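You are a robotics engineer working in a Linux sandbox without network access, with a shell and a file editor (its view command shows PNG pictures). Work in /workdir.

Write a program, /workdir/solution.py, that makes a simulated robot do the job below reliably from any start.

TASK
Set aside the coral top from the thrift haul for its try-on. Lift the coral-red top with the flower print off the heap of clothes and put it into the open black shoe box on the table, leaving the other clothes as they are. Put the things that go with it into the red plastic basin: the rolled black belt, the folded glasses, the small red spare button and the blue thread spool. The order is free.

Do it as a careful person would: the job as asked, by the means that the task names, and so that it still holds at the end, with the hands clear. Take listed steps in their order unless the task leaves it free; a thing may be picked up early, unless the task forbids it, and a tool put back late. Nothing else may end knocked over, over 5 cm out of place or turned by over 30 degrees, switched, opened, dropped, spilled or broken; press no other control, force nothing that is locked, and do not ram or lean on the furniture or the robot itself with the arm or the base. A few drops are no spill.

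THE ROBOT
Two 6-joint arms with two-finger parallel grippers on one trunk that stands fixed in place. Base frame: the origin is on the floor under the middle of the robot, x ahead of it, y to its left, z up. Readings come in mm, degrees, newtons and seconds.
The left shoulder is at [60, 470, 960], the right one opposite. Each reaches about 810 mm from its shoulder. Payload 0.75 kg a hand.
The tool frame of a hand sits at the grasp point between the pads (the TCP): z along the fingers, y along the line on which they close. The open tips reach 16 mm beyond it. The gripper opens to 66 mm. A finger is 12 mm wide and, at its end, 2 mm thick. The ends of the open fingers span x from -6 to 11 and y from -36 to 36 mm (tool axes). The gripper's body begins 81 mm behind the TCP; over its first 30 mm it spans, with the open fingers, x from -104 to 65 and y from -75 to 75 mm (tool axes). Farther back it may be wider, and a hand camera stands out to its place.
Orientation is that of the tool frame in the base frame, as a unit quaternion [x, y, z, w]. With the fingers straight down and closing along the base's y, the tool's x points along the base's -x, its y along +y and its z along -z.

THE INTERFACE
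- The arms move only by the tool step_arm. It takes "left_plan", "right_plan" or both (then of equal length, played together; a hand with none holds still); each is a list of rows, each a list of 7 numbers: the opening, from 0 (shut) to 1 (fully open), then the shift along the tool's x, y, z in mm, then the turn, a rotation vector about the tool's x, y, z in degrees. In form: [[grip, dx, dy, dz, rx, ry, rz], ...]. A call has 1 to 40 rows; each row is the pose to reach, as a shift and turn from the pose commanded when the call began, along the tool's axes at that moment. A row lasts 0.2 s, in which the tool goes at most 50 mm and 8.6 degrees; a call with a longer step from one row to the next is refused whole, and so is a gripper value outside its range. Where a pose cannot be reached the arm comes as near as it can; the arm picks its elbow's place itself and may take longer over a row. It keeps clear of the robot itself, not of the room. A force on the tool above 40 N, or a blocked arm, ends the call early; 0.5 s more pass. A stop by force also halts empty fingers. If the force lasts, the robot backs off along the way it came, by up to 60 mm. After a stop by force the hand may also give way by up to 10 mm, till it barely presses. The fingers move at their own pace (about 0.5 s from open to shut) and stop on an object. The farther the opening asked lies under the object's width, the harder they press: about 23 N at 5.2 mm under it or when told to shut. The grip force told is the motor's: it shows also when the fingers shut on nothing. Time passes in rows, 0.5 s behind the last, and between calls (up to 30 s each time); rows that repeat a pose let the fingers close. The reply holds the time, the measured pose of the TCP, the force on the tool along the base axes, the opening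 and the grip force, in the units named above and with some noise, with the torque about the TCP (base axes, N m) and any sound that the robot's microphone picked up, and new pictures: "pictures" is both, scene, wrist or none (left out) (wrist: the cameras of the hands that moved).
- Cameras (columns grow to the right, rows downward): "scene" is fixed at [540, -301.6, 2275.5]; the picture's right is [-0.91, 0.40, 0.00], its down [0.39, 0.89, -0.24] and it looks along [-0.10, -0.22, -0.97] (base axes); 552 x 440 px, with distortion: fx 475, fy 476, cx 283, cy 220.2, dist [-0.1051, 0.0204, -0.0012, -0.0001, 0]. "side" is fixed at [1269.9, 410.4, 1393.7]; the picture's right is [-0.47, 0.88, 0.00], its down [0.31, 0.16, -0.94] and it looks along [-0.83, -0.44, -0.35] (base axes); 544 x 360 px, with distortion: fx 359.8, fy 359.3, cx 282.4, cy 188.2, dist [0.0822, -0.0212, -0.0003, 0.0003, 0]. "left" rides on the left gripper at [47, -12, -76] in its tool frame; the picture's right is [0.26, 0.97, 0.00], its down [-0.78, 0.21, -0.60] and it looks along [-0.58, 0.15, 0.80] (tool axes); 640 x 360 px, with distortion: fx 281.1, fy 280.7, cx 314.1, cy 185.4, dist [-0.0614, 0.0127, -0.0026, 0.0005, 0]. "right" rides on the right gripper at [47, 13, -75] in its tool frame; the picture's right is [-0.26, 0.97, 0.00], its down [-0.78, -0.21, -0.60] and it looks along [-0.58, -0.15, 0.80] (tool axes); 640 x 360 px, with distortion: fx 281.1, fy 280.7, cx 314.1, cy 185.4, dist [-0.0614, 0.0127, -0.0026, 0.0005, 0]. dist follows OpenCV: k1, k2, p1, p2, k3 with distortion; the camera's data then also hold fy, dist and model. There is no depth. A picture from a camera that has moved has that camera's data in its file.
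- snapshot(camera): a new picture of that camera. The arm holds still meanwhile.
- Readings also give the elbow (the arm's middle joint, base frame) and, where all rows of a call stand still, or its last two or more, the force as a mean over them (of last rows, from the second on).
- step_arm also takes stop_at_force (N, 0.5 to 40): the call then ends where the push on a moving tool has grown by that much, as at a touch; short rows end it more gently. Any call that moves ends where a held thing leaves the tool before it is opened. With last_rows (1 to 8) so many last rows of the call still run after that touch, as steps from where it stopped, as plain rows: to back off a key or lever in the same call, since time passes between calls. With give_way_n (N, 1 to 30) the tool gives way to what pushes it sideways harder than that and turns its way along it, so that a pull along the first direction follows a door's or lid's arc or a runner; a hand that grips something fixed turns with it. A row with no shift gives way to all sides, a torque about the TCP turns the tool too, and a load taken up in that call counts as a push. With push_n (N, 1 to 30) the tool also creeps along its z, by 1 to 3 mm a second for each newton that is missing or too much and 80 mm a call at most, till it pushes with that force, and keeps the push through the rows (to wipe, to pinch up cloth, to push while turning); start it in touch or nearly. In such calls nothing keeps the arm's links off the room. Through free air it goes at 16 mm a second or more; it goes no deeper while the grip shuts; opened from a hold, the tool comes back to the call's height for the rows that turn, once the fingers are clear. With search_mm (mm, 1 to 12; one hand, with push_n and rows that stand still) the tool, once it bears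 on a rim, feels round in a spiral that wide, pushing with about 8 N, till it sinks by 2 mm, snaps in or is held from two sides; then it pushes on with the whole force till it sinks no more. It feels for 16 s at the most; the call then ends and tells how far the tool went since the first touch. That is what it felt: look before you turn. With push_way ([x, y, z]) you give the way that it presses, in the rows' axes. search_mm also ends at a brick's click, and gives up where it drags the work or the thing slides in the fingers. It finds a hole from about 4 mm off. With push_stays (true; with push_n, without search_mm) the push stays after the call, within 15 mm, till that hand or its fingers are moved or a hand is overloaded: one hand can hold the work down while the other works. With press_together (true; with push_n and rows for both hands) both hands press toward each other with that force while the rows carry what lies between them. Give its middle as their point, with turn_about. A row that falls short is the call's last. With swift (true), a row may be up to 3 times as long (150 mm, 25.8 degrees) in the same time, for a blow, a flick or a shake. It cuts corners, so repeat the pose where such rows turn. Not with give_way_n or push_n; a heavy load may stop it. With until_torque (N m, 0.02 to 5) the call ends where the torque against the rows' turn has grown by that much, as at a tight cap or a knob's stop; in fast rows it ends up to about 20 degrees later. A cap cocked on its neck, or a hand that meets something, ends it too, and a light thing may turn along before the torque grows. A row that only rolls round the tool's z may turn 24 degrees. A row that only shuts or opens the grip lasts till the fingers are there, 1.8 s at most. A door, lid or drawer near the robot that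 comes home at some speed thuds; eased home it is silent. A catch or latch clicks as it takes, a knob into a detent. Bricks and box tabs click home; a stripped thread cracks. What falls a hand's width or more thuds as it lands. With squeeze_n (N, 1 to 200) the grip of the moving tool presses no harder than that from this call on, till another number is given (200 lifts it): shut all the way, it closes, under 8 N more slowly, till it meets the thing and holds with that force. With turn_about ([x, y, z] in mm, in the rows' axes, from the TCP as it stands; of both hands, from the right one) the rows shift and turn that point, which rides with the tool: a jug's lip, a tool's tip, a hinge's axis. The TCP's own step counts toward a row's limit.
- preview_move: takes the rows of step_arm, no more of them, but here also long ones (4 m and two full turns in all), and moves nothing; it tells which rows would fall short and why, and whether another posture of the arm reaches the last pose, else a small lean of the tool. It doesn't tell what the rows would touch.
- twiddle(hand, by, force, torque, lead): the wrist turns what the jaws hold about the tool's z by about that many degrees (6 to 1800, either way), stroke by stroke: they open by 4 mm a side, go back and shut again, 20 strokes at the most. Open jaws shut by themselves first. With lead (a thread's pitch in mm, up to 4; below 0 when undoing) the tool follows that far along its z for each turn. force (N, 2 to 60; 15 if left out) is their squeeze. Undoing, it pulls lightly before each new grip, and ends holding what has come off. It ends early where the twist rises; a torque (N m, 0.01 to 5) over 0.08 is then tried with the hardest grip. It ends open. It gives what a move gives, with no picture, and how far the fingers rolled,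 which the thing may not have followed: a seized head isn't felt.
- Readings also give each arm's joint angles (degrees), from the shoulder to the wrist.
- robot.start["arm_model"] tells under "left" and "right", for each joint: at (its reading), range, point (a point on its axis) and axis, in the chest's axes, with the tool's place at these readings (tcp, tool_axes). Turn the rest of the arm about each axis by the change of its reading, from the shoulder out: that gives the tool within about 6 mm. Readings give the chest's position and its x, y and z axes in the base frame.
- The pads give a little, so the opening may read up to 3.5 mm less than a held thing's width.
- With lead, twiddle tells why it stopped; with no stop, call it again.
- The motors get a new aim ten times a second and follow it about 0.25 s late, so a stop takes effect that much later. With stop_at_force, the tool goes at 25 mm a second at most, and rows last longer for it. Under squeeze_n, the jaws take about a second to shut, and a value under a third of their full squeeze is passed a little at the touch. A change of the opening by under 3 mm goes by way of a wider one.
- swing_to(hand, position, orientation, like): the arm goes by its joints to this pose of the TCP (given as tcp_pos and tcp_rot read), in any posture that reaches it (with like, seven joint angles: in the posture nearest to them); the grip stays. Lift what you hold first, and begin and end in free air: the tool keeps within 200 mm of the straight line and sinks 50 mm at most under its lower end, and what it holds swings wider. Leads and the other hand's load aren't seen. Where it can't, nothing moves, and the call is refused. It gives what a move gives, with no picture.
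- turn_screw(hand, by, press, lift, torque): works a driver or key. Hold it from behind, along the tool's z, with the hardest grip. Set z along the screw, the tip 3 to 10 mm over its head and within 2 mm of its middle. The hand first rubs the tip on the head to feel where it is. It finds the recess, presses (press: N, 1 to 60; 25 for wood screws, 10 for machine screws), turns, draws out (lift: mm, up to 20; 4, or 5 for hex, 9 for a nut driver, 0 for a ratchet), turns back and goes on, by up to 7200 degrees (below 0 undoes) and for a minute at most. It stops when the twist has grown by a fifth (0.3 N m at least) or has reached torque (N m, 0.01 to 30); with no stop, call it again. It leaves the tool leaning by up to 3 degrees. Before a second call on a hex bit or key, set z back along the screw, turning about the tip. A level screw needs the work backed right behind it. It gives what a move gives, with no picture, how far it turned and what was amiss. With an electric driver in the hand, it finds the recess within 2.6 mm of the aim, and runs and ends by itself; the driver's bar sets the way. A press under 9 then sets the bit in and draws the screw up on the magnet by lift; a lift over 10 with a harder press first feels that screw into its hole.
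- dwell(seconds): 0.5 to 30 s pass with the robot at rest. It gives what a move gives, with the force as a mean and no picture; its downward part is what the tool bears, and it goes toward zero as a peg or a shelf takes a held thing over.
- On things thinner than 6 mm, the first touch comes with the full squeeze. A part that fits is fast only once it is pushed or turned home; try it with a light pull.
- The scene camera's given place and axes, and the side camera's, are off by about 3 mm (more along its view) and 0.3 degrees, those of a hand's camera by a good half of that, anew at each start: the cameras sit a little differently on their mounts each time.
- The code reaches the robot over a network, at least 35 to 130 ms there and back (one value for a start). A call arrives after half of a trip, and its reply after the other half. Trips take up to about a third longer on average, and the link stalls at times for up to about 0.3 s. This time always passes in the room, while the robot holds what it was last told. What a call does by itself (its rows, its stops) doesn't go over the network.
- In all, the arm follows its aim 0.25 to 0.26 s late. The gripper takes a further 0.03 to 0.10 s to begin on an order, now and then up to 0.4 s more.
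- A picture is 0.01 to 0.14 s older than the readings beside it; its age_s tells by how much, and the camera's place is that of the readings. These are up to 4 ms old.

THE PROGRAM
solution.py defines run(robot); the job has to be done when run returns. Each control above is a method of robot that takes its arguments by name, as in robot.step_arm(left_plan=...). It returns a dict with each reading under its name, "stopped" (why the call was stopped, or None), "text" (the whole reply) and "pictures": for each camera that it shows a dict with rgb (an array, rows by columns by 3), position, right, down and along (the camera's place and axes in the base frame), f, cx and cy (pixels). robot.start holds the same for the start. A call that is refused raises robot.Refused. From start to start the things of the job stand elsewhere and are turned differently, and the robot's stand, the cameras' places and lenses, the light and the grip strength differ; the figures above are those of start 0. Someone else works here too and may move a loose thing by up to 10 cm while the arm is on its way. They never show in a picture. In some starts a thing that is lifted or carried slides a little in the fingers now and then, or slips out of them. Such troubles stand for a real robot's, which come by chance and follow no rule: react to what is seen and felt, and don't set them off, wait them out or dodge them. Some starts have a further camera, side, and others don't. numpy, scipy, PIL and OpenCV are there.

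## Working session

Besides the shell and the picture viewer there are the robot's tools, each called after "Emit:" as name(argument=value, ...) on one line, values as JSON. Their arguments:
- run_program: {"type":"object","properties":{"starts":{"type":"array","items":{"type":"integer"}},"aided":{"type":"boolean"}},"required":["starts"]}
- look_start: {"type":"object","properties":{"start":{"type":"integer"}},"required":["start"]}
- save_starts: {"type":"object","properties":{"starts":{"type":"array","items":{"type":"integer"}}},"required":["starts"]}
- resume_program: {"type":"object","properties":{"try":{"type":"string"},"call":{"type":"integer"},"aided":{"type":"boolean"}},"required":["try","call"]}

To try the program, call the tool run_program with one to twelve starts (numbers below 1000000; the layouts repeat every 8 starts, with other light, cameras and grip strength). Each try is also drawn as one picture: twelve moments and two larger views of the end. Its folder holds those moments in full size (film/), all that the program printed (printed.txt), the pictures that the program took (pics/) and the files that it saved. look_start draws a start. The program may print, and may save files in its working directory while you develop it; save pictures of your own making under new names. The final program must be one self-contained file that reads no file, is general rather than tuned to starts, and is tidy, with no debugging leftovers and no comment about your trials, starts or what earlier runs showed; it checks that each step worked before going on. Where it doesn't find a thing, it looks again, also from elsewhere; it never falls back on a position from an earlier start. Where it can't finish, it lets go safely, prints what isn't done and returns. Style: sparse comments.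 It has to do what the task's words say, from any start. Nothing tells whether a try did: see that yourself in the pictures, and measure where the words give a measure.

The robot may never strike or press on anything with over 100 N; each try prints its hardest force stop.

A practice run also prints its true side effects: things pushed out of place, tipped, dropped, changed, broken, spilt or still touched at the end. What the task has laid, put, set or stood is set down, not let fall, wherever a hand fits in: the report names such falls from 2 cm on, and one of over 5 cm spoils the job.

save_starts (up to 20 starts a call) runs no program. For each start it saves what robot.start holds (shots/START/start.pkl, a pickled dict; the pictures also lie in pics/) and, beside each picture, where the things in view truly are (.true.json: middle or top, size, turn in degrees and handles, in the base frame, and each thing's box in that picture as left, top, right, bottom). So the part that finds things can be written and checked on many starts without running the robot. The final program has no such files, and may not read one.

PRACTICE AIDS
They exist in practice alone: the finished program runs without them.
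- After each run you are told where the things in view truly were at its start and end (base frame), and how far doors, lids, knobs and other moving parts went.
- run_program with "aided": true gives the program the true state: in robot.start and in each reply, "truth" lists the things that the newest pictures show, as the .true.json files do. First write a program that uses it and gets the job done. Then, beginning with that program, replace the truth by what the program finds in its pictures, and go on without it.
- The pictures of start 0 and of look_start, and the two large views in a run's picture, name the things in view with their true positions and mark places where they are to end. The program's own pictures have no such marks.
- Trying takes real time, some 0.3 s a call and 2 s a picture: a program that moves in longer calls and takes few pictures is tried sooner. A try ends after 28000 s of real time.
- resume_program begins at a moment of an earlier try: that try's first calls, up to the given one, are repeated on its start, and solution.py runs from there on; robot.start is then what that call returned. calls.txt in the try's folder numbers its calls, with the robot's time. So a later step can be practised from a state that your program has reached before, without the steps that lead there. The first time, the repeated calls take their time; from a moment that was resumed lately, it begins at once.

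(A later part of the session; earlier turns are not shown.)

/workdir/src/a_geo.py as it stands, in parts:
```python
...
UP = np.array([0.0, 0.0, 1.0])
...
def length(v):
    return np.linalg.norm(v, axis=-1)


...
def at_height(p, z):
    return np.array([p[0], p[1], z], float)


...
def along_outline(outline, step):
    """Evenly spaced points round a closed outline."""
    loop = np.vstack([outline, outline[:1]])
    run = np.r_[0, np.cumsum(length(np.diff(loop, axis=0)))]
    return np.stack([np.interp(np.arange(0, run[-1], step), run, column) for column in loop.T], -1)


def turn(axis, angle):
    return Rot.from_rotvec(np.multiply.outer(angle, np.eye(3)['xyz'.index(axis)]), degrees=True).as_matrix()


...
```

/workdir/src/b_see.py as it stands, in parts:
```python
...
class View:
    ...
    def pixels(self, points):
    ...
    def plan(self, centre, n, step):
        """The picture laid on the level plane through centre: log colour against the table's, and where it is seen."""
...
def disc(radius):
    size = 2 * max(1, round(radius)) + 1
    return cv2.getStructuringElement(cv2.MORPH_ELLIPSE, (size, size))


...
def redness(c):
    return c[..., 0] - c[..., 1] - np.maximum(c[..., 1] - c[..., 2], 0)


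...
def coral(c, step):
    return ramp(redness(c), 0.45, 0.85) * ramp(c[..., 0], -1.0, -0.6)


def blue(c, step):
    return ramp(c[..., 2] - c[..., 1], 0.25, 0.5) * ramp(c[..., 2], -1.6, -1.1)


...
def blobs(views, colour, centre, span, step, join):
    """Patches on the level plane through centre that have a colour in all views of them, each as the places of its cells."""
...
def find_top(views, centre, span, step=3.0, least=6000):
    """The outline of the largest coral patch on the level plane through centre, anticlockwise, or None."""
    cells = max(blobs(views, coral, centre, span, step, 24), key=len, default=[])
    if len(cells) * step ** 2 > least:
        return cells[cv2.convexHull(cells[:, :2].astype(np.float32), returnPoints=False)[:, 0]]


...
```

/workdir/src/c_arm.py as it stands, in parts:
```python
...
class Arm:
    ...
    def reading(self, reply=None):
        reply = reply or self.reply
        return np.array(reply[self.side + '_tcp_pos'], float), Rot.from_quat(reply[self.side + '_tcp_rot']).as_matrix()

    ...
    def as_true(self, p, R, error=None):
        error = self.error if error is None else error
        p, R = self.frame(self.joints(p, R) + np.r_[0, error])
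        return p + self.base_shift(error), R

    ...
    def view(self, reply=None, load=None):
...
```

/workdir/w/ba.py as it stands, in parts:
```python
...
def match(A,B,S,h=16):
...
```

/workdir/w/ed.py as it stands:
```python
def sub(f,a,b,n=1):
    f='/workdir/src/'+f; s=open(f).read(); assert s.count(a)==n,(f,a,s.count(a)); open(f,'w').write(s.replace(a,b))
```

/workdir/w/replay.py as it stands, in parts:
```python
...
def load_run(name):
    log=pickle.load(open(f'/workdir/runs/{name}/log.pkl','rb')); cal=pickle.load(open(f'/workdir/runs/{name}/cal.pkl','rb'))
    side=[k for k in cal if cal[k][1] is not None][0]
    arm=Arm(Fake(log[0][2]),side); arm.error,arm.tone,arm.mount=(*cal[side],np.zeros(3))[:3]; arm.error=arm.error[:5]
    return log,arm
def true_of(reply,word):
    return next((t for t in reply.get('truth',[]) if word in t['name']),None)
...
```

```bash
cd /workdir && for s in 9 13 18 21 23 25; do echo "=== $s"; grep -n -A200 '^top ' runs/019_start$s/out.txt | grep -v 'snap' | grep -E '^[0-9]+[-:](top|grip on top|edge shift|boxed|flap)|n1 .*g=([0-9]|1[0-9]|2[0-4])\.|PEEK lifted' | cut -c1-160; done; cat w/t_top2.py; cat w/replay.py
```

```text
=== 9
208:top [ 504.2 -109.8  860. ] 870.0 0.90210885 [ 500.2 -113.8  858. ]
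209-grip on top [ 413.4 -133.1  828. ] [-59.6 699.  828.  -12.3 -38.1 -17.8] [ 1.   0.2 -0. ]
211-edge shift 1.6247064643087938
215-  #140 n1 t244 p=409,-142,841 miss= lag=-2,-7,16 F=0,-7,10 g=12.4/20 SLOW 138 
218-   PEEK lifted top:[444, 45, 1063] yNone tNone zNone
235-boxed [[2129, 0], [2576, 0]]
=== 13
214:top [   64.9 -1074.3   860. ] 874.0 0.9030943 [   59.9 -1065.3   862. ]
215-grip on top [   -6.  -1011.1   832. ] [-97.  545.2 832.    0.   -0.  -29.8] [ 0.8 -0.6  0. ]
217-edge shift -6.744573973609164
221-  #145 n1 t231 p=-13,-1006,838 miss= lag=2,0,6 F=-1,7,13 g=12.9/23 SLOW 94 
224-   PEEK lifted top:[131, -984, 1052] yNone tNone zNone
241-boxed [[1812, 0], [2495, 0]]
=== 18
24:top [ 450.8 -159.9  860. ] 874.0 0.88773257 [ 448.8 -161.9  862. ]
25-grip on top [ 374.5 -175.5  832. ] [-64.  718.1 832.  -12.  -43.4 -15.5] [ 1.   0.2 -0. ]
27-edge shift -1.5721261921586063
31-  #20 n1 t60 p=372,-180,847 miss= lag=2,-2,14 F=-12,20,9 g=1.4/0 SLOW 213 
32-top: it is not in the fingers
39-boxed [[0, 0], [0, 0]]
43:top [ 447.8 -161.4  860. ] 874.0 0.8812667 [ 440.8 -164.4  862. ]
44-grip on top [ 370.1 -180.2  832. ] [-64.5 720.5 832.  -10.3 -43.8 -13.2] [ 1.   0.2 -0. ]
46-edge shift 5.957355449807771
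50-  #33 n1 t94 p=369,-184,845 miss= lag=1,-3,12 F=2,-6,9 g=4.5/11 SLOW 155 
54-  #37 n1 t100 p=357,-186,841 miss= lag=-3,-2,8 F=-2,0,8 g=7.7/17 SLOW 86 
57-   PEEK lifted top:[395, -9, 1039] yNone tNone zNone
74-boxed [[2158, 0], [3238, 0]]
=== 21
24:top [   69.3 -1077.7   860. ] 874.0 0.88682014 [   64.3 -1068.7   862. ]
25-grip on top [   19.3 -1037.5   832. ] [-94.1 569.1 832.    0.   -0.  -30.4] [ 0.8 -0.6  0. ]
27-edge shift -15.611580273643902
31-  #20 n1 t59 p=14,-1034,848 miss= lag=12,-5,13 F=0,8,2 g=1.9/0 SLOW 248 STOP stopped in row 1 (right hand): the held thing left the tool; the commanded pose 
32-  #21 n1 t60 p=13,-1034,848 miss= lag=-1,0,-0 F=-2,-18,8 g=1.6/0 SLOW 69 
33-top: it is not in the fingers
42-boxed [[0, 1022], [0, 1362]]
46:top [   63.3 -1074.7   860. ] 874.0 0.8144933 [   59.3 -1064.7   862. ]
47-grip on top [    9.7 -1030.    832. ] [-95.1 562.3 832.    0.   -0.  -29.2] [ 0.8 -0.6  0. ]
49-edge shift -3.90617270144039
53-  #36 n1 t96 p=8,-1029,843 miss= lag=3,-0,6 F=1,3,13 g=5.0/12 SLOW 152 
56-   PEEK lifted top:[130, -983, 1011] yNone tNone zNone
74-boxed [[3881, 463], [4563, 268]]
75-flap [-114.4  -49.5  120. ] [-84.9 -50.9 120. ]
78-  #52 n1 t131 p=309,-810,812 miss= lag=-2,2,-3 F=3,-3,6 g=4.2/10 SLOW 104 
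91-boxed [[2592, 0], [3416, 0]]
=== 23
24:top [   71.1 -1076.8   860. ] 874.0 0.90003365 [   77.1 -1072.8   862. ]
25-grip on top [    4.7 -1030.2   832. ] [-95.7 563.  832.    0.   -0.  -26.7] [ 0.8 -0.5  0. ]
27-edge shift -10.837581365363967
31-  #20 n1 t65 p=-9,-1025,836 miss= lag=-1,1,1 F=-1,3,12 g=9.4/21 SLOW 157 
35-  #24 n1 t72 p=-13,-1020,828 miss= lag=2,1,-2 F=-1,-5,9 g=4.6/20 SLOW 89 
38-   PEEK lifted top:[141, -994, 1094] yNone tNone zNone
55-boxed [[1505, 90], [2130, 457]]
56-flap [188.6 -32.1 120. ] [ 85.5 -23.2 120. ]
59-  #40 n1 t107 p=420,-671,817 miss= lag=4,3,3 F=-5,3,7 g=9.7/21 SLOW 54 
71-boxed [[2189, 0], [2417, 0]]
=== 25
24:top [ 504.5 -112.8  860. ] 870.0 0.8910029 [ 494.5 -113.8  858. ]
25-grip on top [ 413.1 -124.6  828. ] [-59.3 691.4 828.  -11.7 -33.  -19.6] [ 1.   0.2 -0. ]
27-edge shift 0.12388217562807213
31-  #20 n1 t56 p=406,-134,844 miss= lag=-5,-7,13 F=7,-13,10 g=10.7/18 SLOW 162 
34-   PEEK lifted top:[454, 40, 1072] yNone tNone zNone
51-boxed [[2161, 0], [2738, 0]]
import sys,glob,os,re; sys.path.insert(0,'/workdir/w')
from replay import *
tiles=[]
for name in '017_start0 017_start16 017_start8 018_start15 018_start24 018_start13 017_start2 018_start14 018_start9 018_start10'.split():
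    L=open(f'/workdir/runs/{name}/out.txt').read().split('\n'); log,arm=load_run(name)
    e=[i for i,l in enumerate(L) if l.startswith('edge shift')][0]; n=int(re.match(r'  #(\d+)',L[e+2]).group(1))
    top=true_of(log[0][2],'coral'); box=true_of(log[0][2],'shoe box'); B=turn('z',box['yaw']+91); c=at_height(top['centre'],0)
    f=lambda q: ((np.array(q)-c)@B).round().astype(int).tolist()
    p,R=arm.reading(log[n][2]); Rt=arm.as_true(p,R)[1]
    print(name,'tcp',f(p),'outer/inner tips',sorted(f(p+Rt@[2.5,s*33,16]) for s in (1,-1)),'gap',log[n+1][2][arm.side+'_finger_gap'])
    if name in('018_start24','018_start14','018_start10','018_start9'):
        pic=log[n-2][2]['pictures'][arm.side]; v=arm.view(log[n-2][2]); im=pic['rgb'].copy()
        for s in (1,-1):
            for z in (0,20):
                uv=v.pixels(arm.as_true(p,R)[0]+Rt@[2.5,s*33,16-z]); cv2.circle(im,tuple(uv.astype(int).tolist()),4,(0,255,0),-1)
        cv2.putText(im,name,(5,25),0,0.8,(0,255,0),2); tiles.append(im)
print([f(q) for q in top['corners']],top['top_z'])
cv2.imwrite('/workdir/w/t2.png',np.vstack([np.hstack(tiles[:2]),np.hstack(tiles[2:])])[...,::-1])
"""Helpers: rebuild arm and views from a run's log."""
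import pickle,sys,numpy as np,importlib.util
src=''.join(open(f'/workdir/src/{f}').read() for f in ('a_geo.py','b_see.py','c_arm.py','d_plan.py','e_job.py'))
def dbg(*a): pass
def peek(*a): pass
exec(src)
np.set_printoptions(suppress=True,precision=1,linewidth=200)
class Fake:
    def __init__(s,start): s.start=start
def load_run(name):
    log=pickle.load(open(f'/workdir/runs/{name}/log.pkl','rb')); cal=pickle.load(open(f'/workdir/runs/{name}/cal.pkl','rb'))
    side=[k for k in cal if cal[k][1] is not None][0]
    arm=Arm(Fake(log[0][2]),side); arm.error,arm.tone,arm.mount=(*cal[side],np.zeros(3))[:3]; arm.error=arm.error[:5]
    return log,arm
def true_of(reply,word):
    return next((t for t in reply.get('truth',[]) if word in t['name']),None)
def wrist_calls(log,arm):
    return [i for i,(n,k,r) in enumerate(log) if n=='step_arm' and k.get('pictures') in('wrist','both')]
```

```bash
cd /workdir && sed -n 24,40p runs/019_start17/out.txt | cut -c1-170; ls runs/019_start17/ runs/019_start17/film runs/019_start17/pics | head -80
```

```text
top [ 503.3 -111.9  860. ] 870.0 0.851109 [ 491.3 -113.9  858. ]
grip on top [ 395.8 -129.6  828. ] [-60.8 687.  828.   -9.5 -33.7 -15.7] [ 1.   0.2 -0. ]
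  #16 n12 t61 p=383,-64,923 miss=3.1,1.5,1.1 lag=4,2,1 F=1,-2,6 g=66.1/0  
edge shift 2.6180535204505047
  #17 n1 t62 p=383,-64,923 miss= lag=4,2,0 F=-0,-2,5 g=66.1/0  
  #18 n6 t64 p=394,-128,890 miss=-1.5,1.5,-0.5 lag=1,4,-5 F=-17,29,-2 g=66.1/0  
  #19 n8 t66 p=397,-134,844 miss=1.6,-4.1,15.8 lag=4,-3,19 F=2,-4,15 g=65.8/0 SLOW 104 
  #20 n1 t68 p=397,-133,838 miss= lag=4,-3,13 F=3,-7,9 g=1.7/0 SLOW 145 
top: it is not in the fingers
  #21 n1 t69 p=391,-135,836 miss= lag=-2,-4,11 F=-1,-2,9 g=29.7/0 SLOW 87 
  #22 n15 t73 p=394,-130,1007 miss=3.9,2.0,26.6 lag=1,-1,-9 F=-12,19,-6 g=30.0/0 SLOW 249 
  #23 n24 t78 p=387,350,1093 miss=-1.5,-1.4,3.0 lag=4,-4,-5 F=11,-6,4 g=65.8/0 SLOW 107 
  #24 n12 t81 p=324,697,1058 miss=-1.8,-0.5,-2.3 lag=-1,-2,1 F=1,-0,5 g=65.8/0  
  #25 snap scene
box still [0.7 2.5 0. ] 0.4670719 1.830611
boxed [[0, 0], [0, 0]]
  #26 n26 t88 p=428,85,1069 miss=3.7,0.3,-1.4 lag=1,2,-2 F=-14,16,-9 g=65.8/0  
runs/019_start17/:
cal.pkl
calls.txt
film
film.png
log.pkl
out.txt
pics
printed.txt
solution.py

runs/019_start17/film:
00_0s.png
01_9s.png
02_49s.png
03_68s.png
04_88s.png
05_112s.png
06_121s.png
07_145s.png
08_166s.png
09_192s.png
10_214s.png
11_235s.png

runs/019_start17/pics:
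000_left.json
000_left.png
000_right.json
000_right.png
000_scene.json
000_scene.png
000_side.json
000_side.png
001_scene.json
001_scene.png
002_left.json
002_left.png
003_left.json
003_left.png
004_left.json
004_left.png
006_left.json
006_left.png
007_scene.json
007_scene.png
008_left.json
008_left.png
009_left.json
009_left.png
011_left.json
011_left.png
012_left.json
012_left.png
013_left.json
013_left.png
015_scene.json
015_scene.png
016_left.json
016_left.png
017_left.json
017_left.png
019_left.json
019_left.png
020_left.json
020_left.png
029_left.json
029_left.png
032_scene.json
032_scene.png
033_left.json
033_left.png
035_left.json
035_left.png
036_left.json
036_left.png
037_left.json
037_left.png
046_left.json
046_left.png
```

```bash
cd /workdir && cat > w/t_top3.py <<'EOF'
import sys,glob,os,re; sys.path.insert(0,'/workdir/w')
from replay import *
names=sorted(os.path.basename(d) for d in glob.glob('/workdir/runs/01[5-9]_start*')+glob.glob('/workdir/runs/02*_start*'))
if len(sys.argv)>1: names=[n for n in names if re.match(sys.argv[1],n)]
for name in names:
    try:
        L=open(f'/workdir/runs/{name}/out.txt').read().split('\n'); log,arm=load_run(name)
    except Exception as e: continue
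    es=[i for i,l in enumerate(L) if l.startswith('edge shift')]
    if not es: continue
    top=true_of(log[0][2],'coral'); box=true_of(log[0][2],'shoe box')
    if not top or not box: continue
    B=turn('z',box['yaw']+91); c=at_height(top['centre'],0)
    if arm.side=='right': B=turn('z',box['yaw']+91)
    f=lambda q: ((np.array(q)-c)@B).round().astype(int).tolist()
    e=es[0]
    n=int(re.match(r'  #(\d+)',L[e+1]).group(1))
    while not (log[n][0]=='step_arm' and log[n][1].get('squeeze_n')==200): n+=1
    out=[]
    for k in (n-1,n):
        p,R=arm.reading(log[k][2]); pt,Rt=arm.as_true(p,R)
        out.append((f(pt),sorted(f(pt+Rt@[2.5,s*(33 if k<n else 0),16]) for s in (1,-1))))
    print(name,'tcp',out[0][0],'tips',out[0][1],'shut tip',out[1][1][0],'z',(Rt[:,2]@B).round(2).tolist(),'y',(Rt[:,1]@B).round(2).tolist(),'gap',log[n][2][arm.side+'_finger_gap'], 'top_z',top.get('top_z'))
EOF
python3 w/t_top3.py
```

```text
017_start0 tcp [-89, 5, 842] tips [[-122, 1, 826], [-57, 13, 826]] shut tip [-93, 6, 821] z [0.0, -0.01, -1.0] y [0.98, 0.18, 0.0] gap 13.3 top_z 880.0
017_start16 tcp [-87, 10, 842] tips [[-119, 7, 826], [-54, 18, 827]] shut tip [-91, 10, 822] z [0.01, -0.01, -1.0] y [0.99, 0.16, 0.01] gap 13.4 top_z 880.0
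017_start2 tcp [-83, 51, 848] tips [[-114, 39, 833], [-49, 50, 834]] shut tip [-86, 45, 828] z [0.09, -0.51, -0.86] y [0.99, 0.17, 0.01] gap 12.6 top_z 880.0
017_start8 tcp [-80, 9, 840] tips [[-112, 5, 823], [-47, 17, 825]] shut tip [-86, 6, 821] z [0.01, -0.02, -1.0] y [0.99, 0.16, 0.01] gap 13.2 top_z 880.0
018_start10 tcp [-55, -2, 849] tips [[-85, -18, 836], [-21, -5, 836]] shut tip [-56, -13, 830] z [0.15, -0.71, -0.68] y [0.98, 0.19, 0.01] gap 4.2 top_z 880.0
018_start13 tcp [-90, 6, 852] tips [[-122, 3, 836], [-57, 13, 836]] shut tip [-94, 8, 830] z [0.0, -0.0, -1.0] y [0.99, 0.13, 0.0] gap 7.0 top_z 880.0
018_start14 tcp [-77, 4, 849] tips [[-106, -12, 835], [-42, 3, 836]] shut tip [-80, -7, 831] z [0.15, -0.64, -0.75] y [0.97, 0.22, 0.01] gap 12.7 top_z 880.0
018_start15 tcp [-62, 15, 841] tips [[-95, 11, 825], [-30, 24, 826]] shut tip [-68, 15, 820] z [0.0, -0.01, -1.0] y [0.98, 0.18, -0.0] gap 15.3 top_z 880.0
018_start20 tcp [-88, 3, 854] tips [[-118, -12, 839], [-54, 3, 841]] shut tip [-85, -3, 834] z [0.15, -0.57, -0.81] y [0.97, 0.22, 0.02] gap 0.0 top_z 880.0
018_start24 tcp [-84, 1, 844] tips [[-117, -3, 827], [-52, 10, 828]] shut tip [-88, 1, 823] z [0.0, -0.01, -1.0] y [0.98, 0.18, -0.0] gap 13.1 top_z 880.0
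018_start9 tcp [-67, 0, 843] tips [[-97, -15, 829], [-32, -2, 831]] shut tip [-69, -10, 825] z [0.15, -0.65, -0.75] y [0.98, 0.21, 0.01] gap 3.9 top_z 880.0
019_start13 tcp [-89, 12, 843] tips [[-122, 9, 827], [-57, 20, 827]] shut tip [-92, 14, 822] z [0.01, -0.0, -1.0] y [0.99, 0.14, 0.01] gap 12.9 top_z 880.0
019_start17 tcp [-97, -2, 844] tips [[-127, -16, 829], [-63, -1, 830]] shut tip [-95, -8, 823] z [0.14, -0.57, -0.81] y [0.97, 0.24, 0.01] gap 1.7 top_z 880.0
019_start18 tcp [-68, 2, 853] tips [[-99, -13, 840], [-34, -1, 841]] shut tip [-70, -7, 834] z [0.14, -0.71, -0.69] y [0.98, 0.19, 0.01] gap 1.4 top_z 880.0
019_start20 tcp [-97, -2, 851] tips [[-127, -16, 837], [-63, -1, 837]] shut tip [-92, -6, 831] z [0.15, -0.57, -0.81] y [0.97, 0.23, 0.01] gap 0.4 top_z 880.0
019_start21 tcp [-60, 9, 846] tips [[-92, 5, 829], [-28, 18, 831]] shut tip [-53, 13, 832] z [0.04, -0.01, -1.0] y [0.98, 0.19, 0.03] gap 1.9 top_z 880.0
019_start22 tcp [-92, 3, 848] tips [[-122, -12, 833], [-58, 4, 834]] shut tip [-87, -2, 830] z [0.15, -0.57, -0.81] y [0.97, 0.25, 0.01] gap 1.6 top_z 880.0
019_start23 tcp [-71, 4, 842] tips [[-104, -2, 826], [-40, 13, 826]] shut tip [-77, 3, 820] z [0.01, -0.01, -1.0] y [0.98, 0.22, 0.0] gap 9.4 top_z 880.0
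019_start25 tcp [-77, 3, 850] tips [[-108, -11, 835], [-43, 2, 836]] shut tip [-87, -9, 830] z [0.11, -0.59, -0.8] y [0.98, 0.18, 0.0] gap 10.7 top_z 880.0
019_start9 tcp [-77, -5, 846] tips [[-107, -21, 832], [-42, -7, 833]] shut tip [-83, -18, 828] z [0.14, -0.65, -0.75] y [0.98, 0.21, 0.0] gap 12.4 top_z 880.0
```

```bash
cd /workdir && cat > w/t_top4.py <<'EOF'
import sys,glob,os,re; sys.path.insert(0,'/workdir/w')
from replay import *
tiles=[]
for name in sys.argv[1:]:
    L=open(f'/workdir/runs/{name}/out.txt').read().split('\n'); log,arm=load_run(name)
    e=[i for i,l in enumerate(L) if l.startswith('edge shift')][0]; n=int(re.match(r'  #(\d+)',L[e-1]).group(1))
    top0=true_of(log[0][2],'coral'); top=true_of(log[n][2],'coral')
    print(name,{k:v for k,v in top.items() if k not in('name',)}, top0['centre'])
    v=arm.view(log[n][2]); im=log[n][2]['pictures'][arm.side]['rgb'].copy()
    k=n+1
    while not (log[k][0]=='step_arm' and log[k][1].get('squeeze_n')==200): k+=1
    p,R=arm.as_true(*arm.reading(log[k-1][2]))
    for s in (1,-1):
        for z in (0,15,30):
            uv=v.pixels(p+R@[2.5,s*33,16-z]); cv2.circle(im,tuple(uv.astype(int).tolist()),3,(0,255,0),-1)
    cv2.putText(im,name+' gap %.1f'%log[k][2][arm.side+'_finger_gap'],(5,25),0,0.8,(0,255,0),2); tiles.append(im)
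while len(tiles)%2: tiles.append(tiles[0]*0)
cv2.imwrite('/workdir/w/t2.png',np.vstack([np.hstack(tiles[i:i+2]) for i in range(0,len(tiles),2)])[...,::-1])
EOF
python3 w/t_top4.py 019_start9 019_start17 019_start20 019_start25 019_start13 019_start23
```

```text
019_start9 {'centre': [494.0, -132.0, 850.0], 'corners': [[623.0, -205.0, 838.0], [608.0, -8.0, 830.0], [374.0, -37.0, 840.0], [402.0, -232.0, 851.0]], 'top_z': 880.0, 'own_corners': [[592.0, 3.0, 842.0], [608.0, -8.0, 830.0], [591.0, -66.0, 851.0], [577.0, -58.0, 853.0]], 'lies_open': 0.33, 'neck': [580.0, -212.0, 816.0]} [494.0, -132.0, 850.0]
019_start17 {'centre': [494.0, -132.0, 850.0], 'corners': [[623.0, -205.0, 838.0], [608.0, -8.0, 830.0], [374.0, -37.0, 840.0], [402.0, -232.0, 851.0]], 'top_z': 880.0, 'own_corners': [[592.0, 3.0, 842.0], [608.0, -8.0, 830.0], [591.0, -66.0, 851.0], [577.0, -58.0, 853.0]], 'lies_open': 0.33, 'neck': [580.0, -212.0, 816.0]} [494.0, -132.0, 850.0]
019_start20 {'centre': [494.0, -132.0, 850.0], 'corners': [[623.0, -205.0, 838.0], [608.0, -8.0, 830.0], [374.0, -37.0, 840.0], [402.0, -232.0, 851.0]], 'top_z': 880.0, 'own_corners': [[592.0, 3.0, 842.0], [608.0, -8.0, 830.0], [591.0, -66.0, 851.0], [577.0, -58.0, 853.0]], 'lies_open': 0.33, 'neck': [580.0, -212.0, 816.0]} [494.0, -132.0, 850.0]
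019_start25 {'centre': [494.0, -132.0, 850.0], 'corners': [[623.0, -205.0, 838.0], [608.0, -8.0, 830.0], [374.0, -37.0, 840.0], [402.0, -232.0, 851.0]], 'top_z': 880.0, 'own_corners': [[592.0, 3.0, 842.0], [608.0, -8.0, 830.0], [591.0, -66.0, 851.0], [577.0, -58.0, 853.0]], 'lies_open': 0.33, 'neck': [580.0, -212.0, 816.0]} [494.0, -132.0, 850.0]
019_start13 {'centre': [44.0, -1079.0, 850.0], 'corners': [[83.0, -1222.0, 838.0], [213.0, -1072.0, 830.0], [26.0, -926.0, 840.0], [-92.0, -1085.0, 851.0]], 'top_z': 880.0, 'own_corners': [[209.0, -1053.0, 842.0], [213.0, -1072.0, 830.0], [159.0, -1101.0, 851.0], [155.0, -1085.0, 853.0]], 'lies_open': 0.33, 'neck': [48.0, -1196.0, 816.0]} [44.0, -1079.0, 850.0]
019_start23 {'centre': [44.0, -1079.0, 850.0], 'corners': [[83.0, -1222.0, 838.0], [213.0, -1072.0, 830.0], [26.0, -926.0, 840.0], [-92.0, -1085.0, 851.0]], 'top_z': 880.0, 'own_corners': [[209.0, -1053.0, 842.0], [213.0, -1072.0, 830.0], [159.0, -1101.0, 851.0], [155.0, -1085.0, 853.0]], 'lies_open': 0.33, 'neck': [48.0, -1196.0, 816.0]} [44.0, -1079.0, 850.0]
```

View /workdir/w/t2.png

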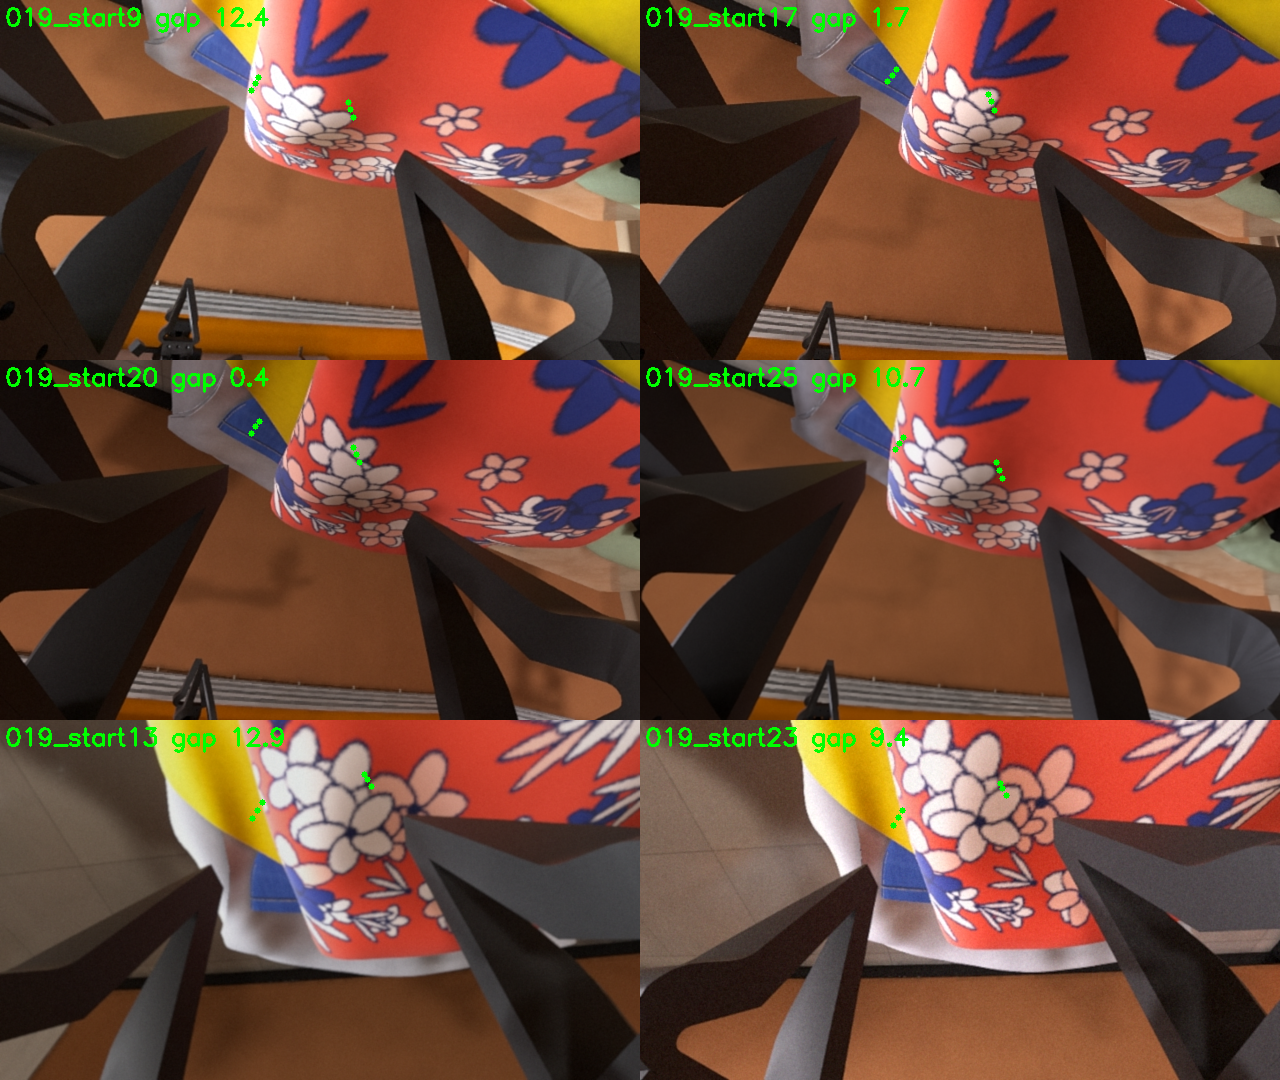

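```bash
cd /workdir && cat > w/t_top5.py <<'EOF'
import sys,glob,os,re; sys.path.insert(0,'/workdir/w')
from replay import *
tiles=[]
for name in sys.argv[1:]:
    L=open(f'/workdir/runs/{name}/out.txt').read().split('\n'); log,arm=load_run(name)
    e=[i for i,l in enumerate(L) if l.startswith('edge shift')][0]; n=int(re.match(r'  #(\d+)',L[e-1]).group(1))
    v=arm.view(log[n][2])
    k=n+1
    while not (log[k][0]=='step_arm' and log[k][1].get('squeeze_n')==200): k+=1
    p,R=arm.as_true(*arm.reading(log[k-1][2]))
    c=at_height(p,856); N=100; st=1.0
    col,seen=v.plan(c,N,st); im=((np.exp(col)*(v.tone+4)-4)*seen[...,None]).clip(0,255).astype(np.uint8)
    m=(coral(col,st)>0.5)&(seen>0)
    cs,_=cv2.findContours(m.astype(np.uint8),cv2.RETR_LIST,cv2.CHAIN_APPROX_NONE); 
    im=cv2.resize(im,None,fx=1.5,fy=1.5); cv2.drawContours(im,[(q*1.5).astype(np.int32) for q in cs],-1,(0,0,0),1)
    near=find_top([v],c,220,1.5,2000)
    f=lambda q:(((np.array(q)-c)[...,:2]+N)*1.5).astype(np.int32)
    cv2.polylines(im,[f(near)],True,(0,255,255),1)
    for s in (1,-1): cv2.circle(im,tuple(f(p+R@[2.5,s*33,0]).tolist()),3,(0,255,0),-1)
    cv2.putText(im,name[1:3]+name[9:].rjust(3)+' gap %.1f'%log[k][2][arm.side+'_finger_gap'],(5,20),0,0.6,(0,255,0),2); tiles.append(im)
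W=5
while len(tiles)%W: tiles.append(tiles[0]*0)
cv2.imwrite('/workdir/w/t2.png',np.vstack([np.hstack(tiles[i:i+W]) for i in range(0,len(tiles),W)])[...,::-1])
EOF
python3 w/t_top5.py 017_start0 017_start16 017_start8 018_start13 018_start15 018_start24 019_start13 019_start21 019_start23 017_start2 018_start10 018_start14 018_start20 018_start9 019_start17 019_start18 019_start20 019_start22 019_start25 019_start9
```

```text
(no output)
```

View /workdir/w/t2.png

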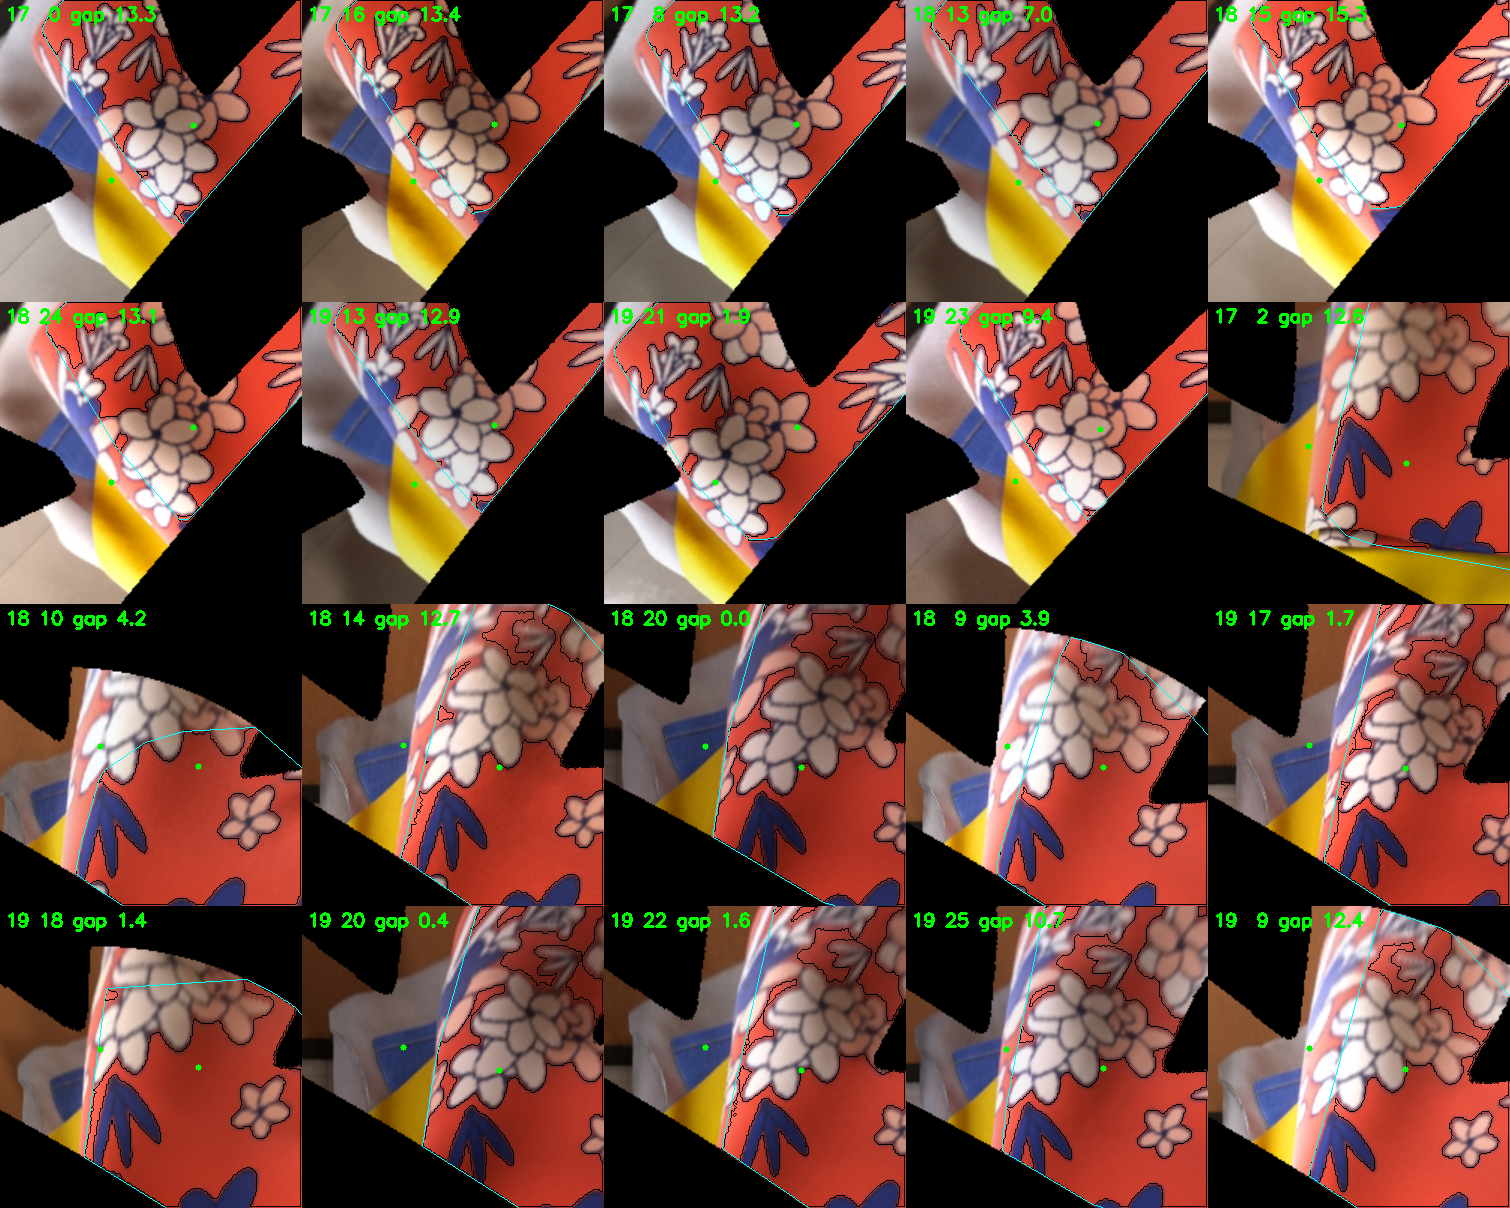

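```bash
cd /workdir && cat > w/t_top6.py <<'EOF'
import sys,glob,os,re; sys.path.insert(0,'/workdir/w')
from replay import *
tiles=[]
for name in sys.argv[1:]:
    L=open(f'/workdir/runs/{name}/out.txt').read().split('\n'); log,arm=load_run(name)
    e=[i for i,l in enumerate(L) if l.startswith('edge shift')][0]; n=int(re.match(r'  #(\d+)',L[e-1]).group(1))
    v=arm.view(log[n][2])
    k=n+1
    while not (log[k][0]=='step_arm' and log[k][1].get('squeeze_n')==200): k+=1
    p,R=arm.as_true(*arm.reading(log[k-1][2]))
    c=at_height(p,856); N=100; st=1.0
    col,seen=v.plan(c,N,st); 
    r=redness(col); im=np.zeros(r.shape+(3,),np.uint8)
    for t,cc in ((0.0,(0,0,120)),(0.1,(0,120,255)),(0.17,(0,255,0)),(0.25,(255,255,0)),(0.4,(255,128,0)),(0.65,(255,0,0))): im[r>t]=cc
    im[(col[...,0]<-0.6)&(r>0)]//=2
    im[seen==0]=60
    im=cv2.resize(im,None,fx=1.5,fy=1.5,interpolation=cv2.INTER_NEAREST)
    f=lambda q:(((np.array(q)-c)[...,:2]+N)*1.5).astype(np.int32)
    for s in (1,-1): cv2.circle(im,tuple(f(p+R@[2.5,s*33,0]).tolist()),3,(255,255,255),-1)
    cv2.putText(im,name[1:3]+name[9:].rjust(3),(5,20),0,0.6,(255,255,255),2); tiles.append(im)
W=5
while len(tiles)%W: tiles.append(tiles[0]*0)
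cv2.imwrite('/workdir/w/t2.png',np.vstack([np.hstack(tiles[i:i+W]) for i in range(0,len(tiles),W)])[...,::-1])
EOF
python3 w/t_top6.py 017_start0 017_start16 017_start8 018_start13 018_start15 018_start24 019_start13 019_start21 019_start23 017_start2 018_start10 018_start14 018_start20 018_start9 019_start17 019_start18 019_start20 019_start22 019_start25 019_start9
```

```text
(no output)
```

View /workdir/w/t2.png

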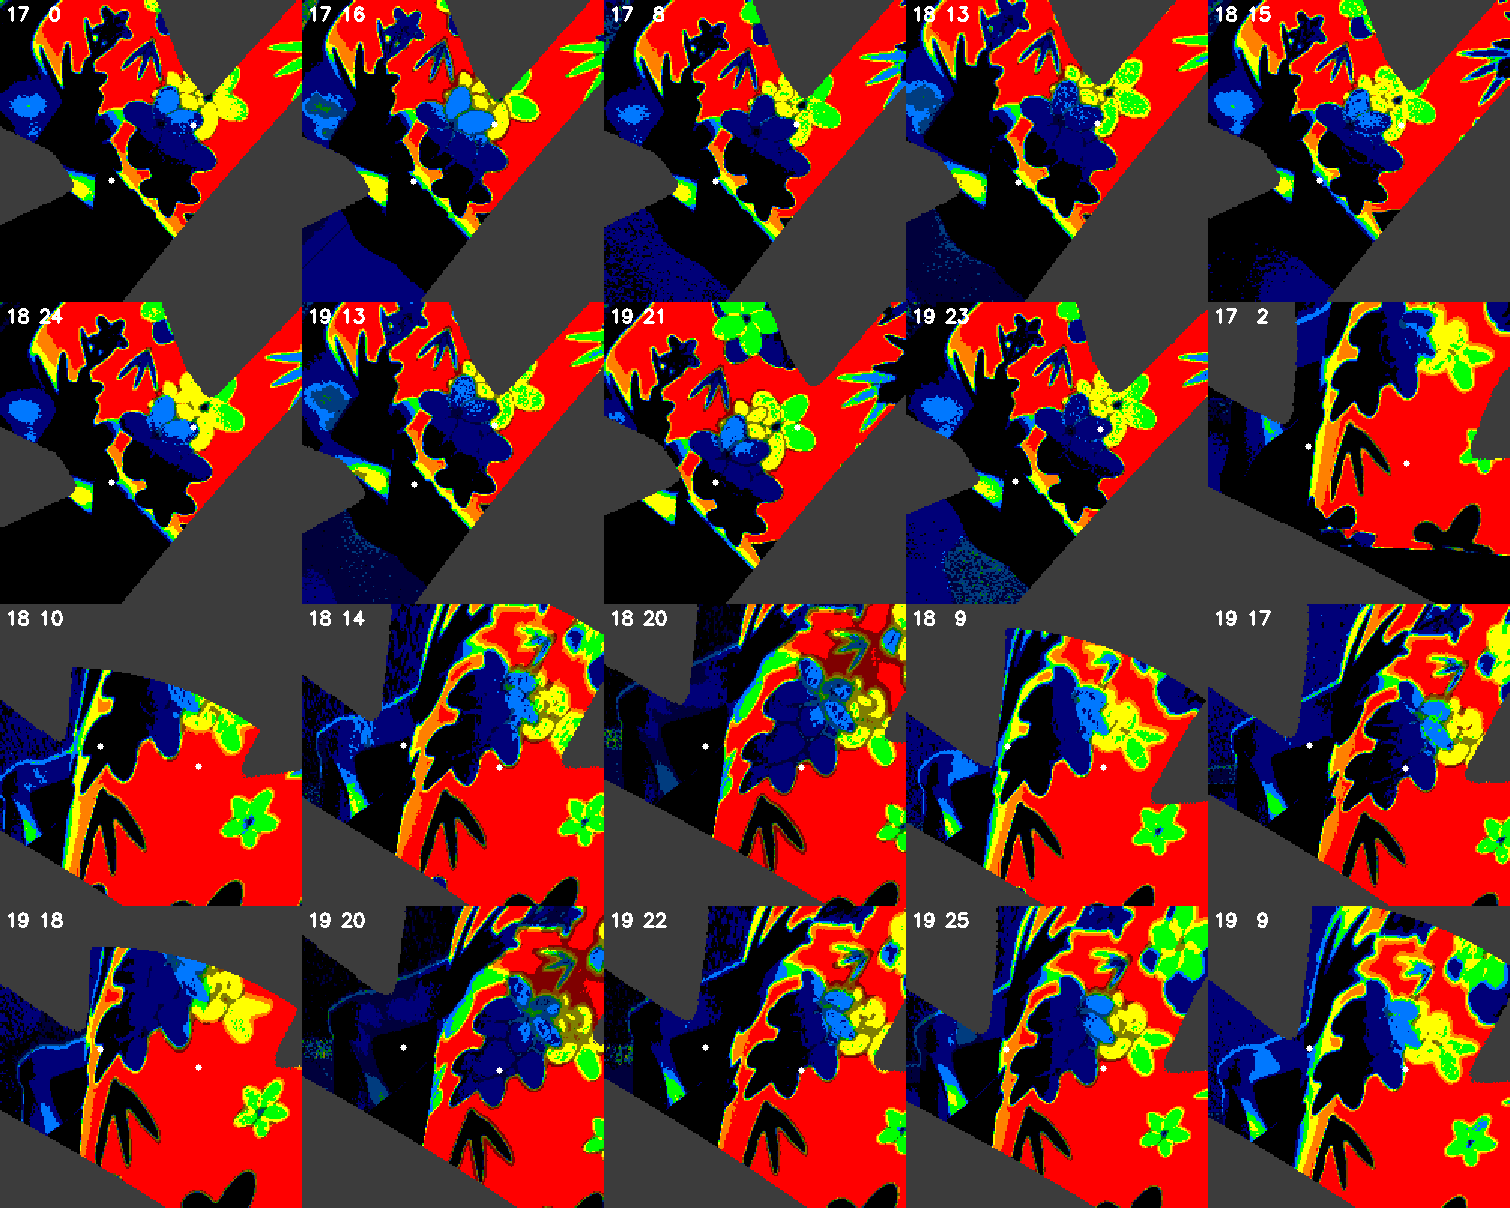

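```bash
cd /workdir && cp -r src src_v5 && python3 - <<'EOF'
import sys; sys.path.insert(0,'w')
from ed import sub
sub('b_see.py','''def blue(c, step):''','''def fleece(c, step):
    """Coral, with the pale sheen into which it runs out at a fold."""
    grown, sheen = coral(c, step) > 0.5, (redness(c) > 0.18) & (c[..., 0] > -0.45)
    for _ in range(round(16 / step)):
        grown |= sheen & (cv2.dilate(grown.astype(np.uint8), disc(1)) > 0)
    return grown


def blue(c, step):''')
sub('b_see.py','cells = max(blobs(views, coral, centre, span, step, 24), key=len, default=[])','cells = max(blobs(views, fleece, centre, span, step, 24), key=len, default=[])')
EOF
cat >> w/t_top5.py <<'EOF'
EOF
python3 - <<'EOF'
s=open('/workdir/w/t_top5.py').read()
s=s.replace("    f=lambda q:","    inw=R[:,1]*[1,1,0]; inw/=length(inw); inw*=np.sign(inw@(near.mean(0)-c)); ed=along_outline(near,2)-at_height(p+R[:,0]*2.5,0); d=(ed[abs(ed@np.cross(UP,inw))<8]@inw).min(); print(name,'outer finger outside edge by %.1f'%(33+d),'tip z %.0f'%(p+16*R[:,2])[2],'gap',log[k][2][arm.side+'_finger_gap'])\n    f=lambda q:")
open('/workdir/w/t_top5.py','w').write(s)
EOF
python3 w/t_top5.py 017_start0 017_start16 017_start8 018_start13 018_start15 018_start24 019_start13 019_start21 019_start23 017_start2 018_start10 018_start14 018_start20 018_start9 019_start17 019_start18 019_start20 019_start22 019_start25 019_start9 | sort -k7 -n
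```

```text
019_start21 outer finger outside edge by -19.0 tip z 830 gap 1.9
019_start18 outer finger outside edge by -8.2 tip z 842 gap 1.4
019_start25 outer finger outside edge by -4.1 tip z 837 gap 10.7
017_start2 outer finger outside edge by 3.1 tip z 835 gap 12.6
018_start13 outer finger outside edge by 3.3 tip z 836 gap 7.0
017_start8 outer finger outside edge by 5.0 tip z 824 gap 13.2
018_start15 outer finger outside edge by 5.0 tip z 825 gap 15.3
017_start16 outer finger outside edge by 5.3 tip z 826 gap 13.4
017_start0 outer finger outside edge by 6.3 tip z 826 gap 13.3
018_start9 outer finger outside edge by 6.3 tip z 831 gap 3.9
018_start14 outer finger outside edge by 7.0 tip z 837 gap 12.7
018_start24 outer finger outside edge by 7.2 tip z 828 gap 13.1
019_start13 outer finger outside edge by 7.7 tip z 827 gap 12.9
018_start10 outer finger outside edge by 9.6 tip z 838 gap 4.2
019_start9 outer finger outside edge by 9.6 tip z 834 gap 12.4
019_start23 outer finger outside edge by 11.5 tip z 826 gap 9.4
018_start20 outer finger outside edge by 11.6 tip z 842 gap 0.0
019_start17 outer finger outside edge by 15.1 tip z 831 gap 1.7
019_start22 outer finger outside edge by 16.4 tip z 835 gap 1.6
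019_start20 outer finger outside edge by 21.3 tip z 838 gap 0.4
```

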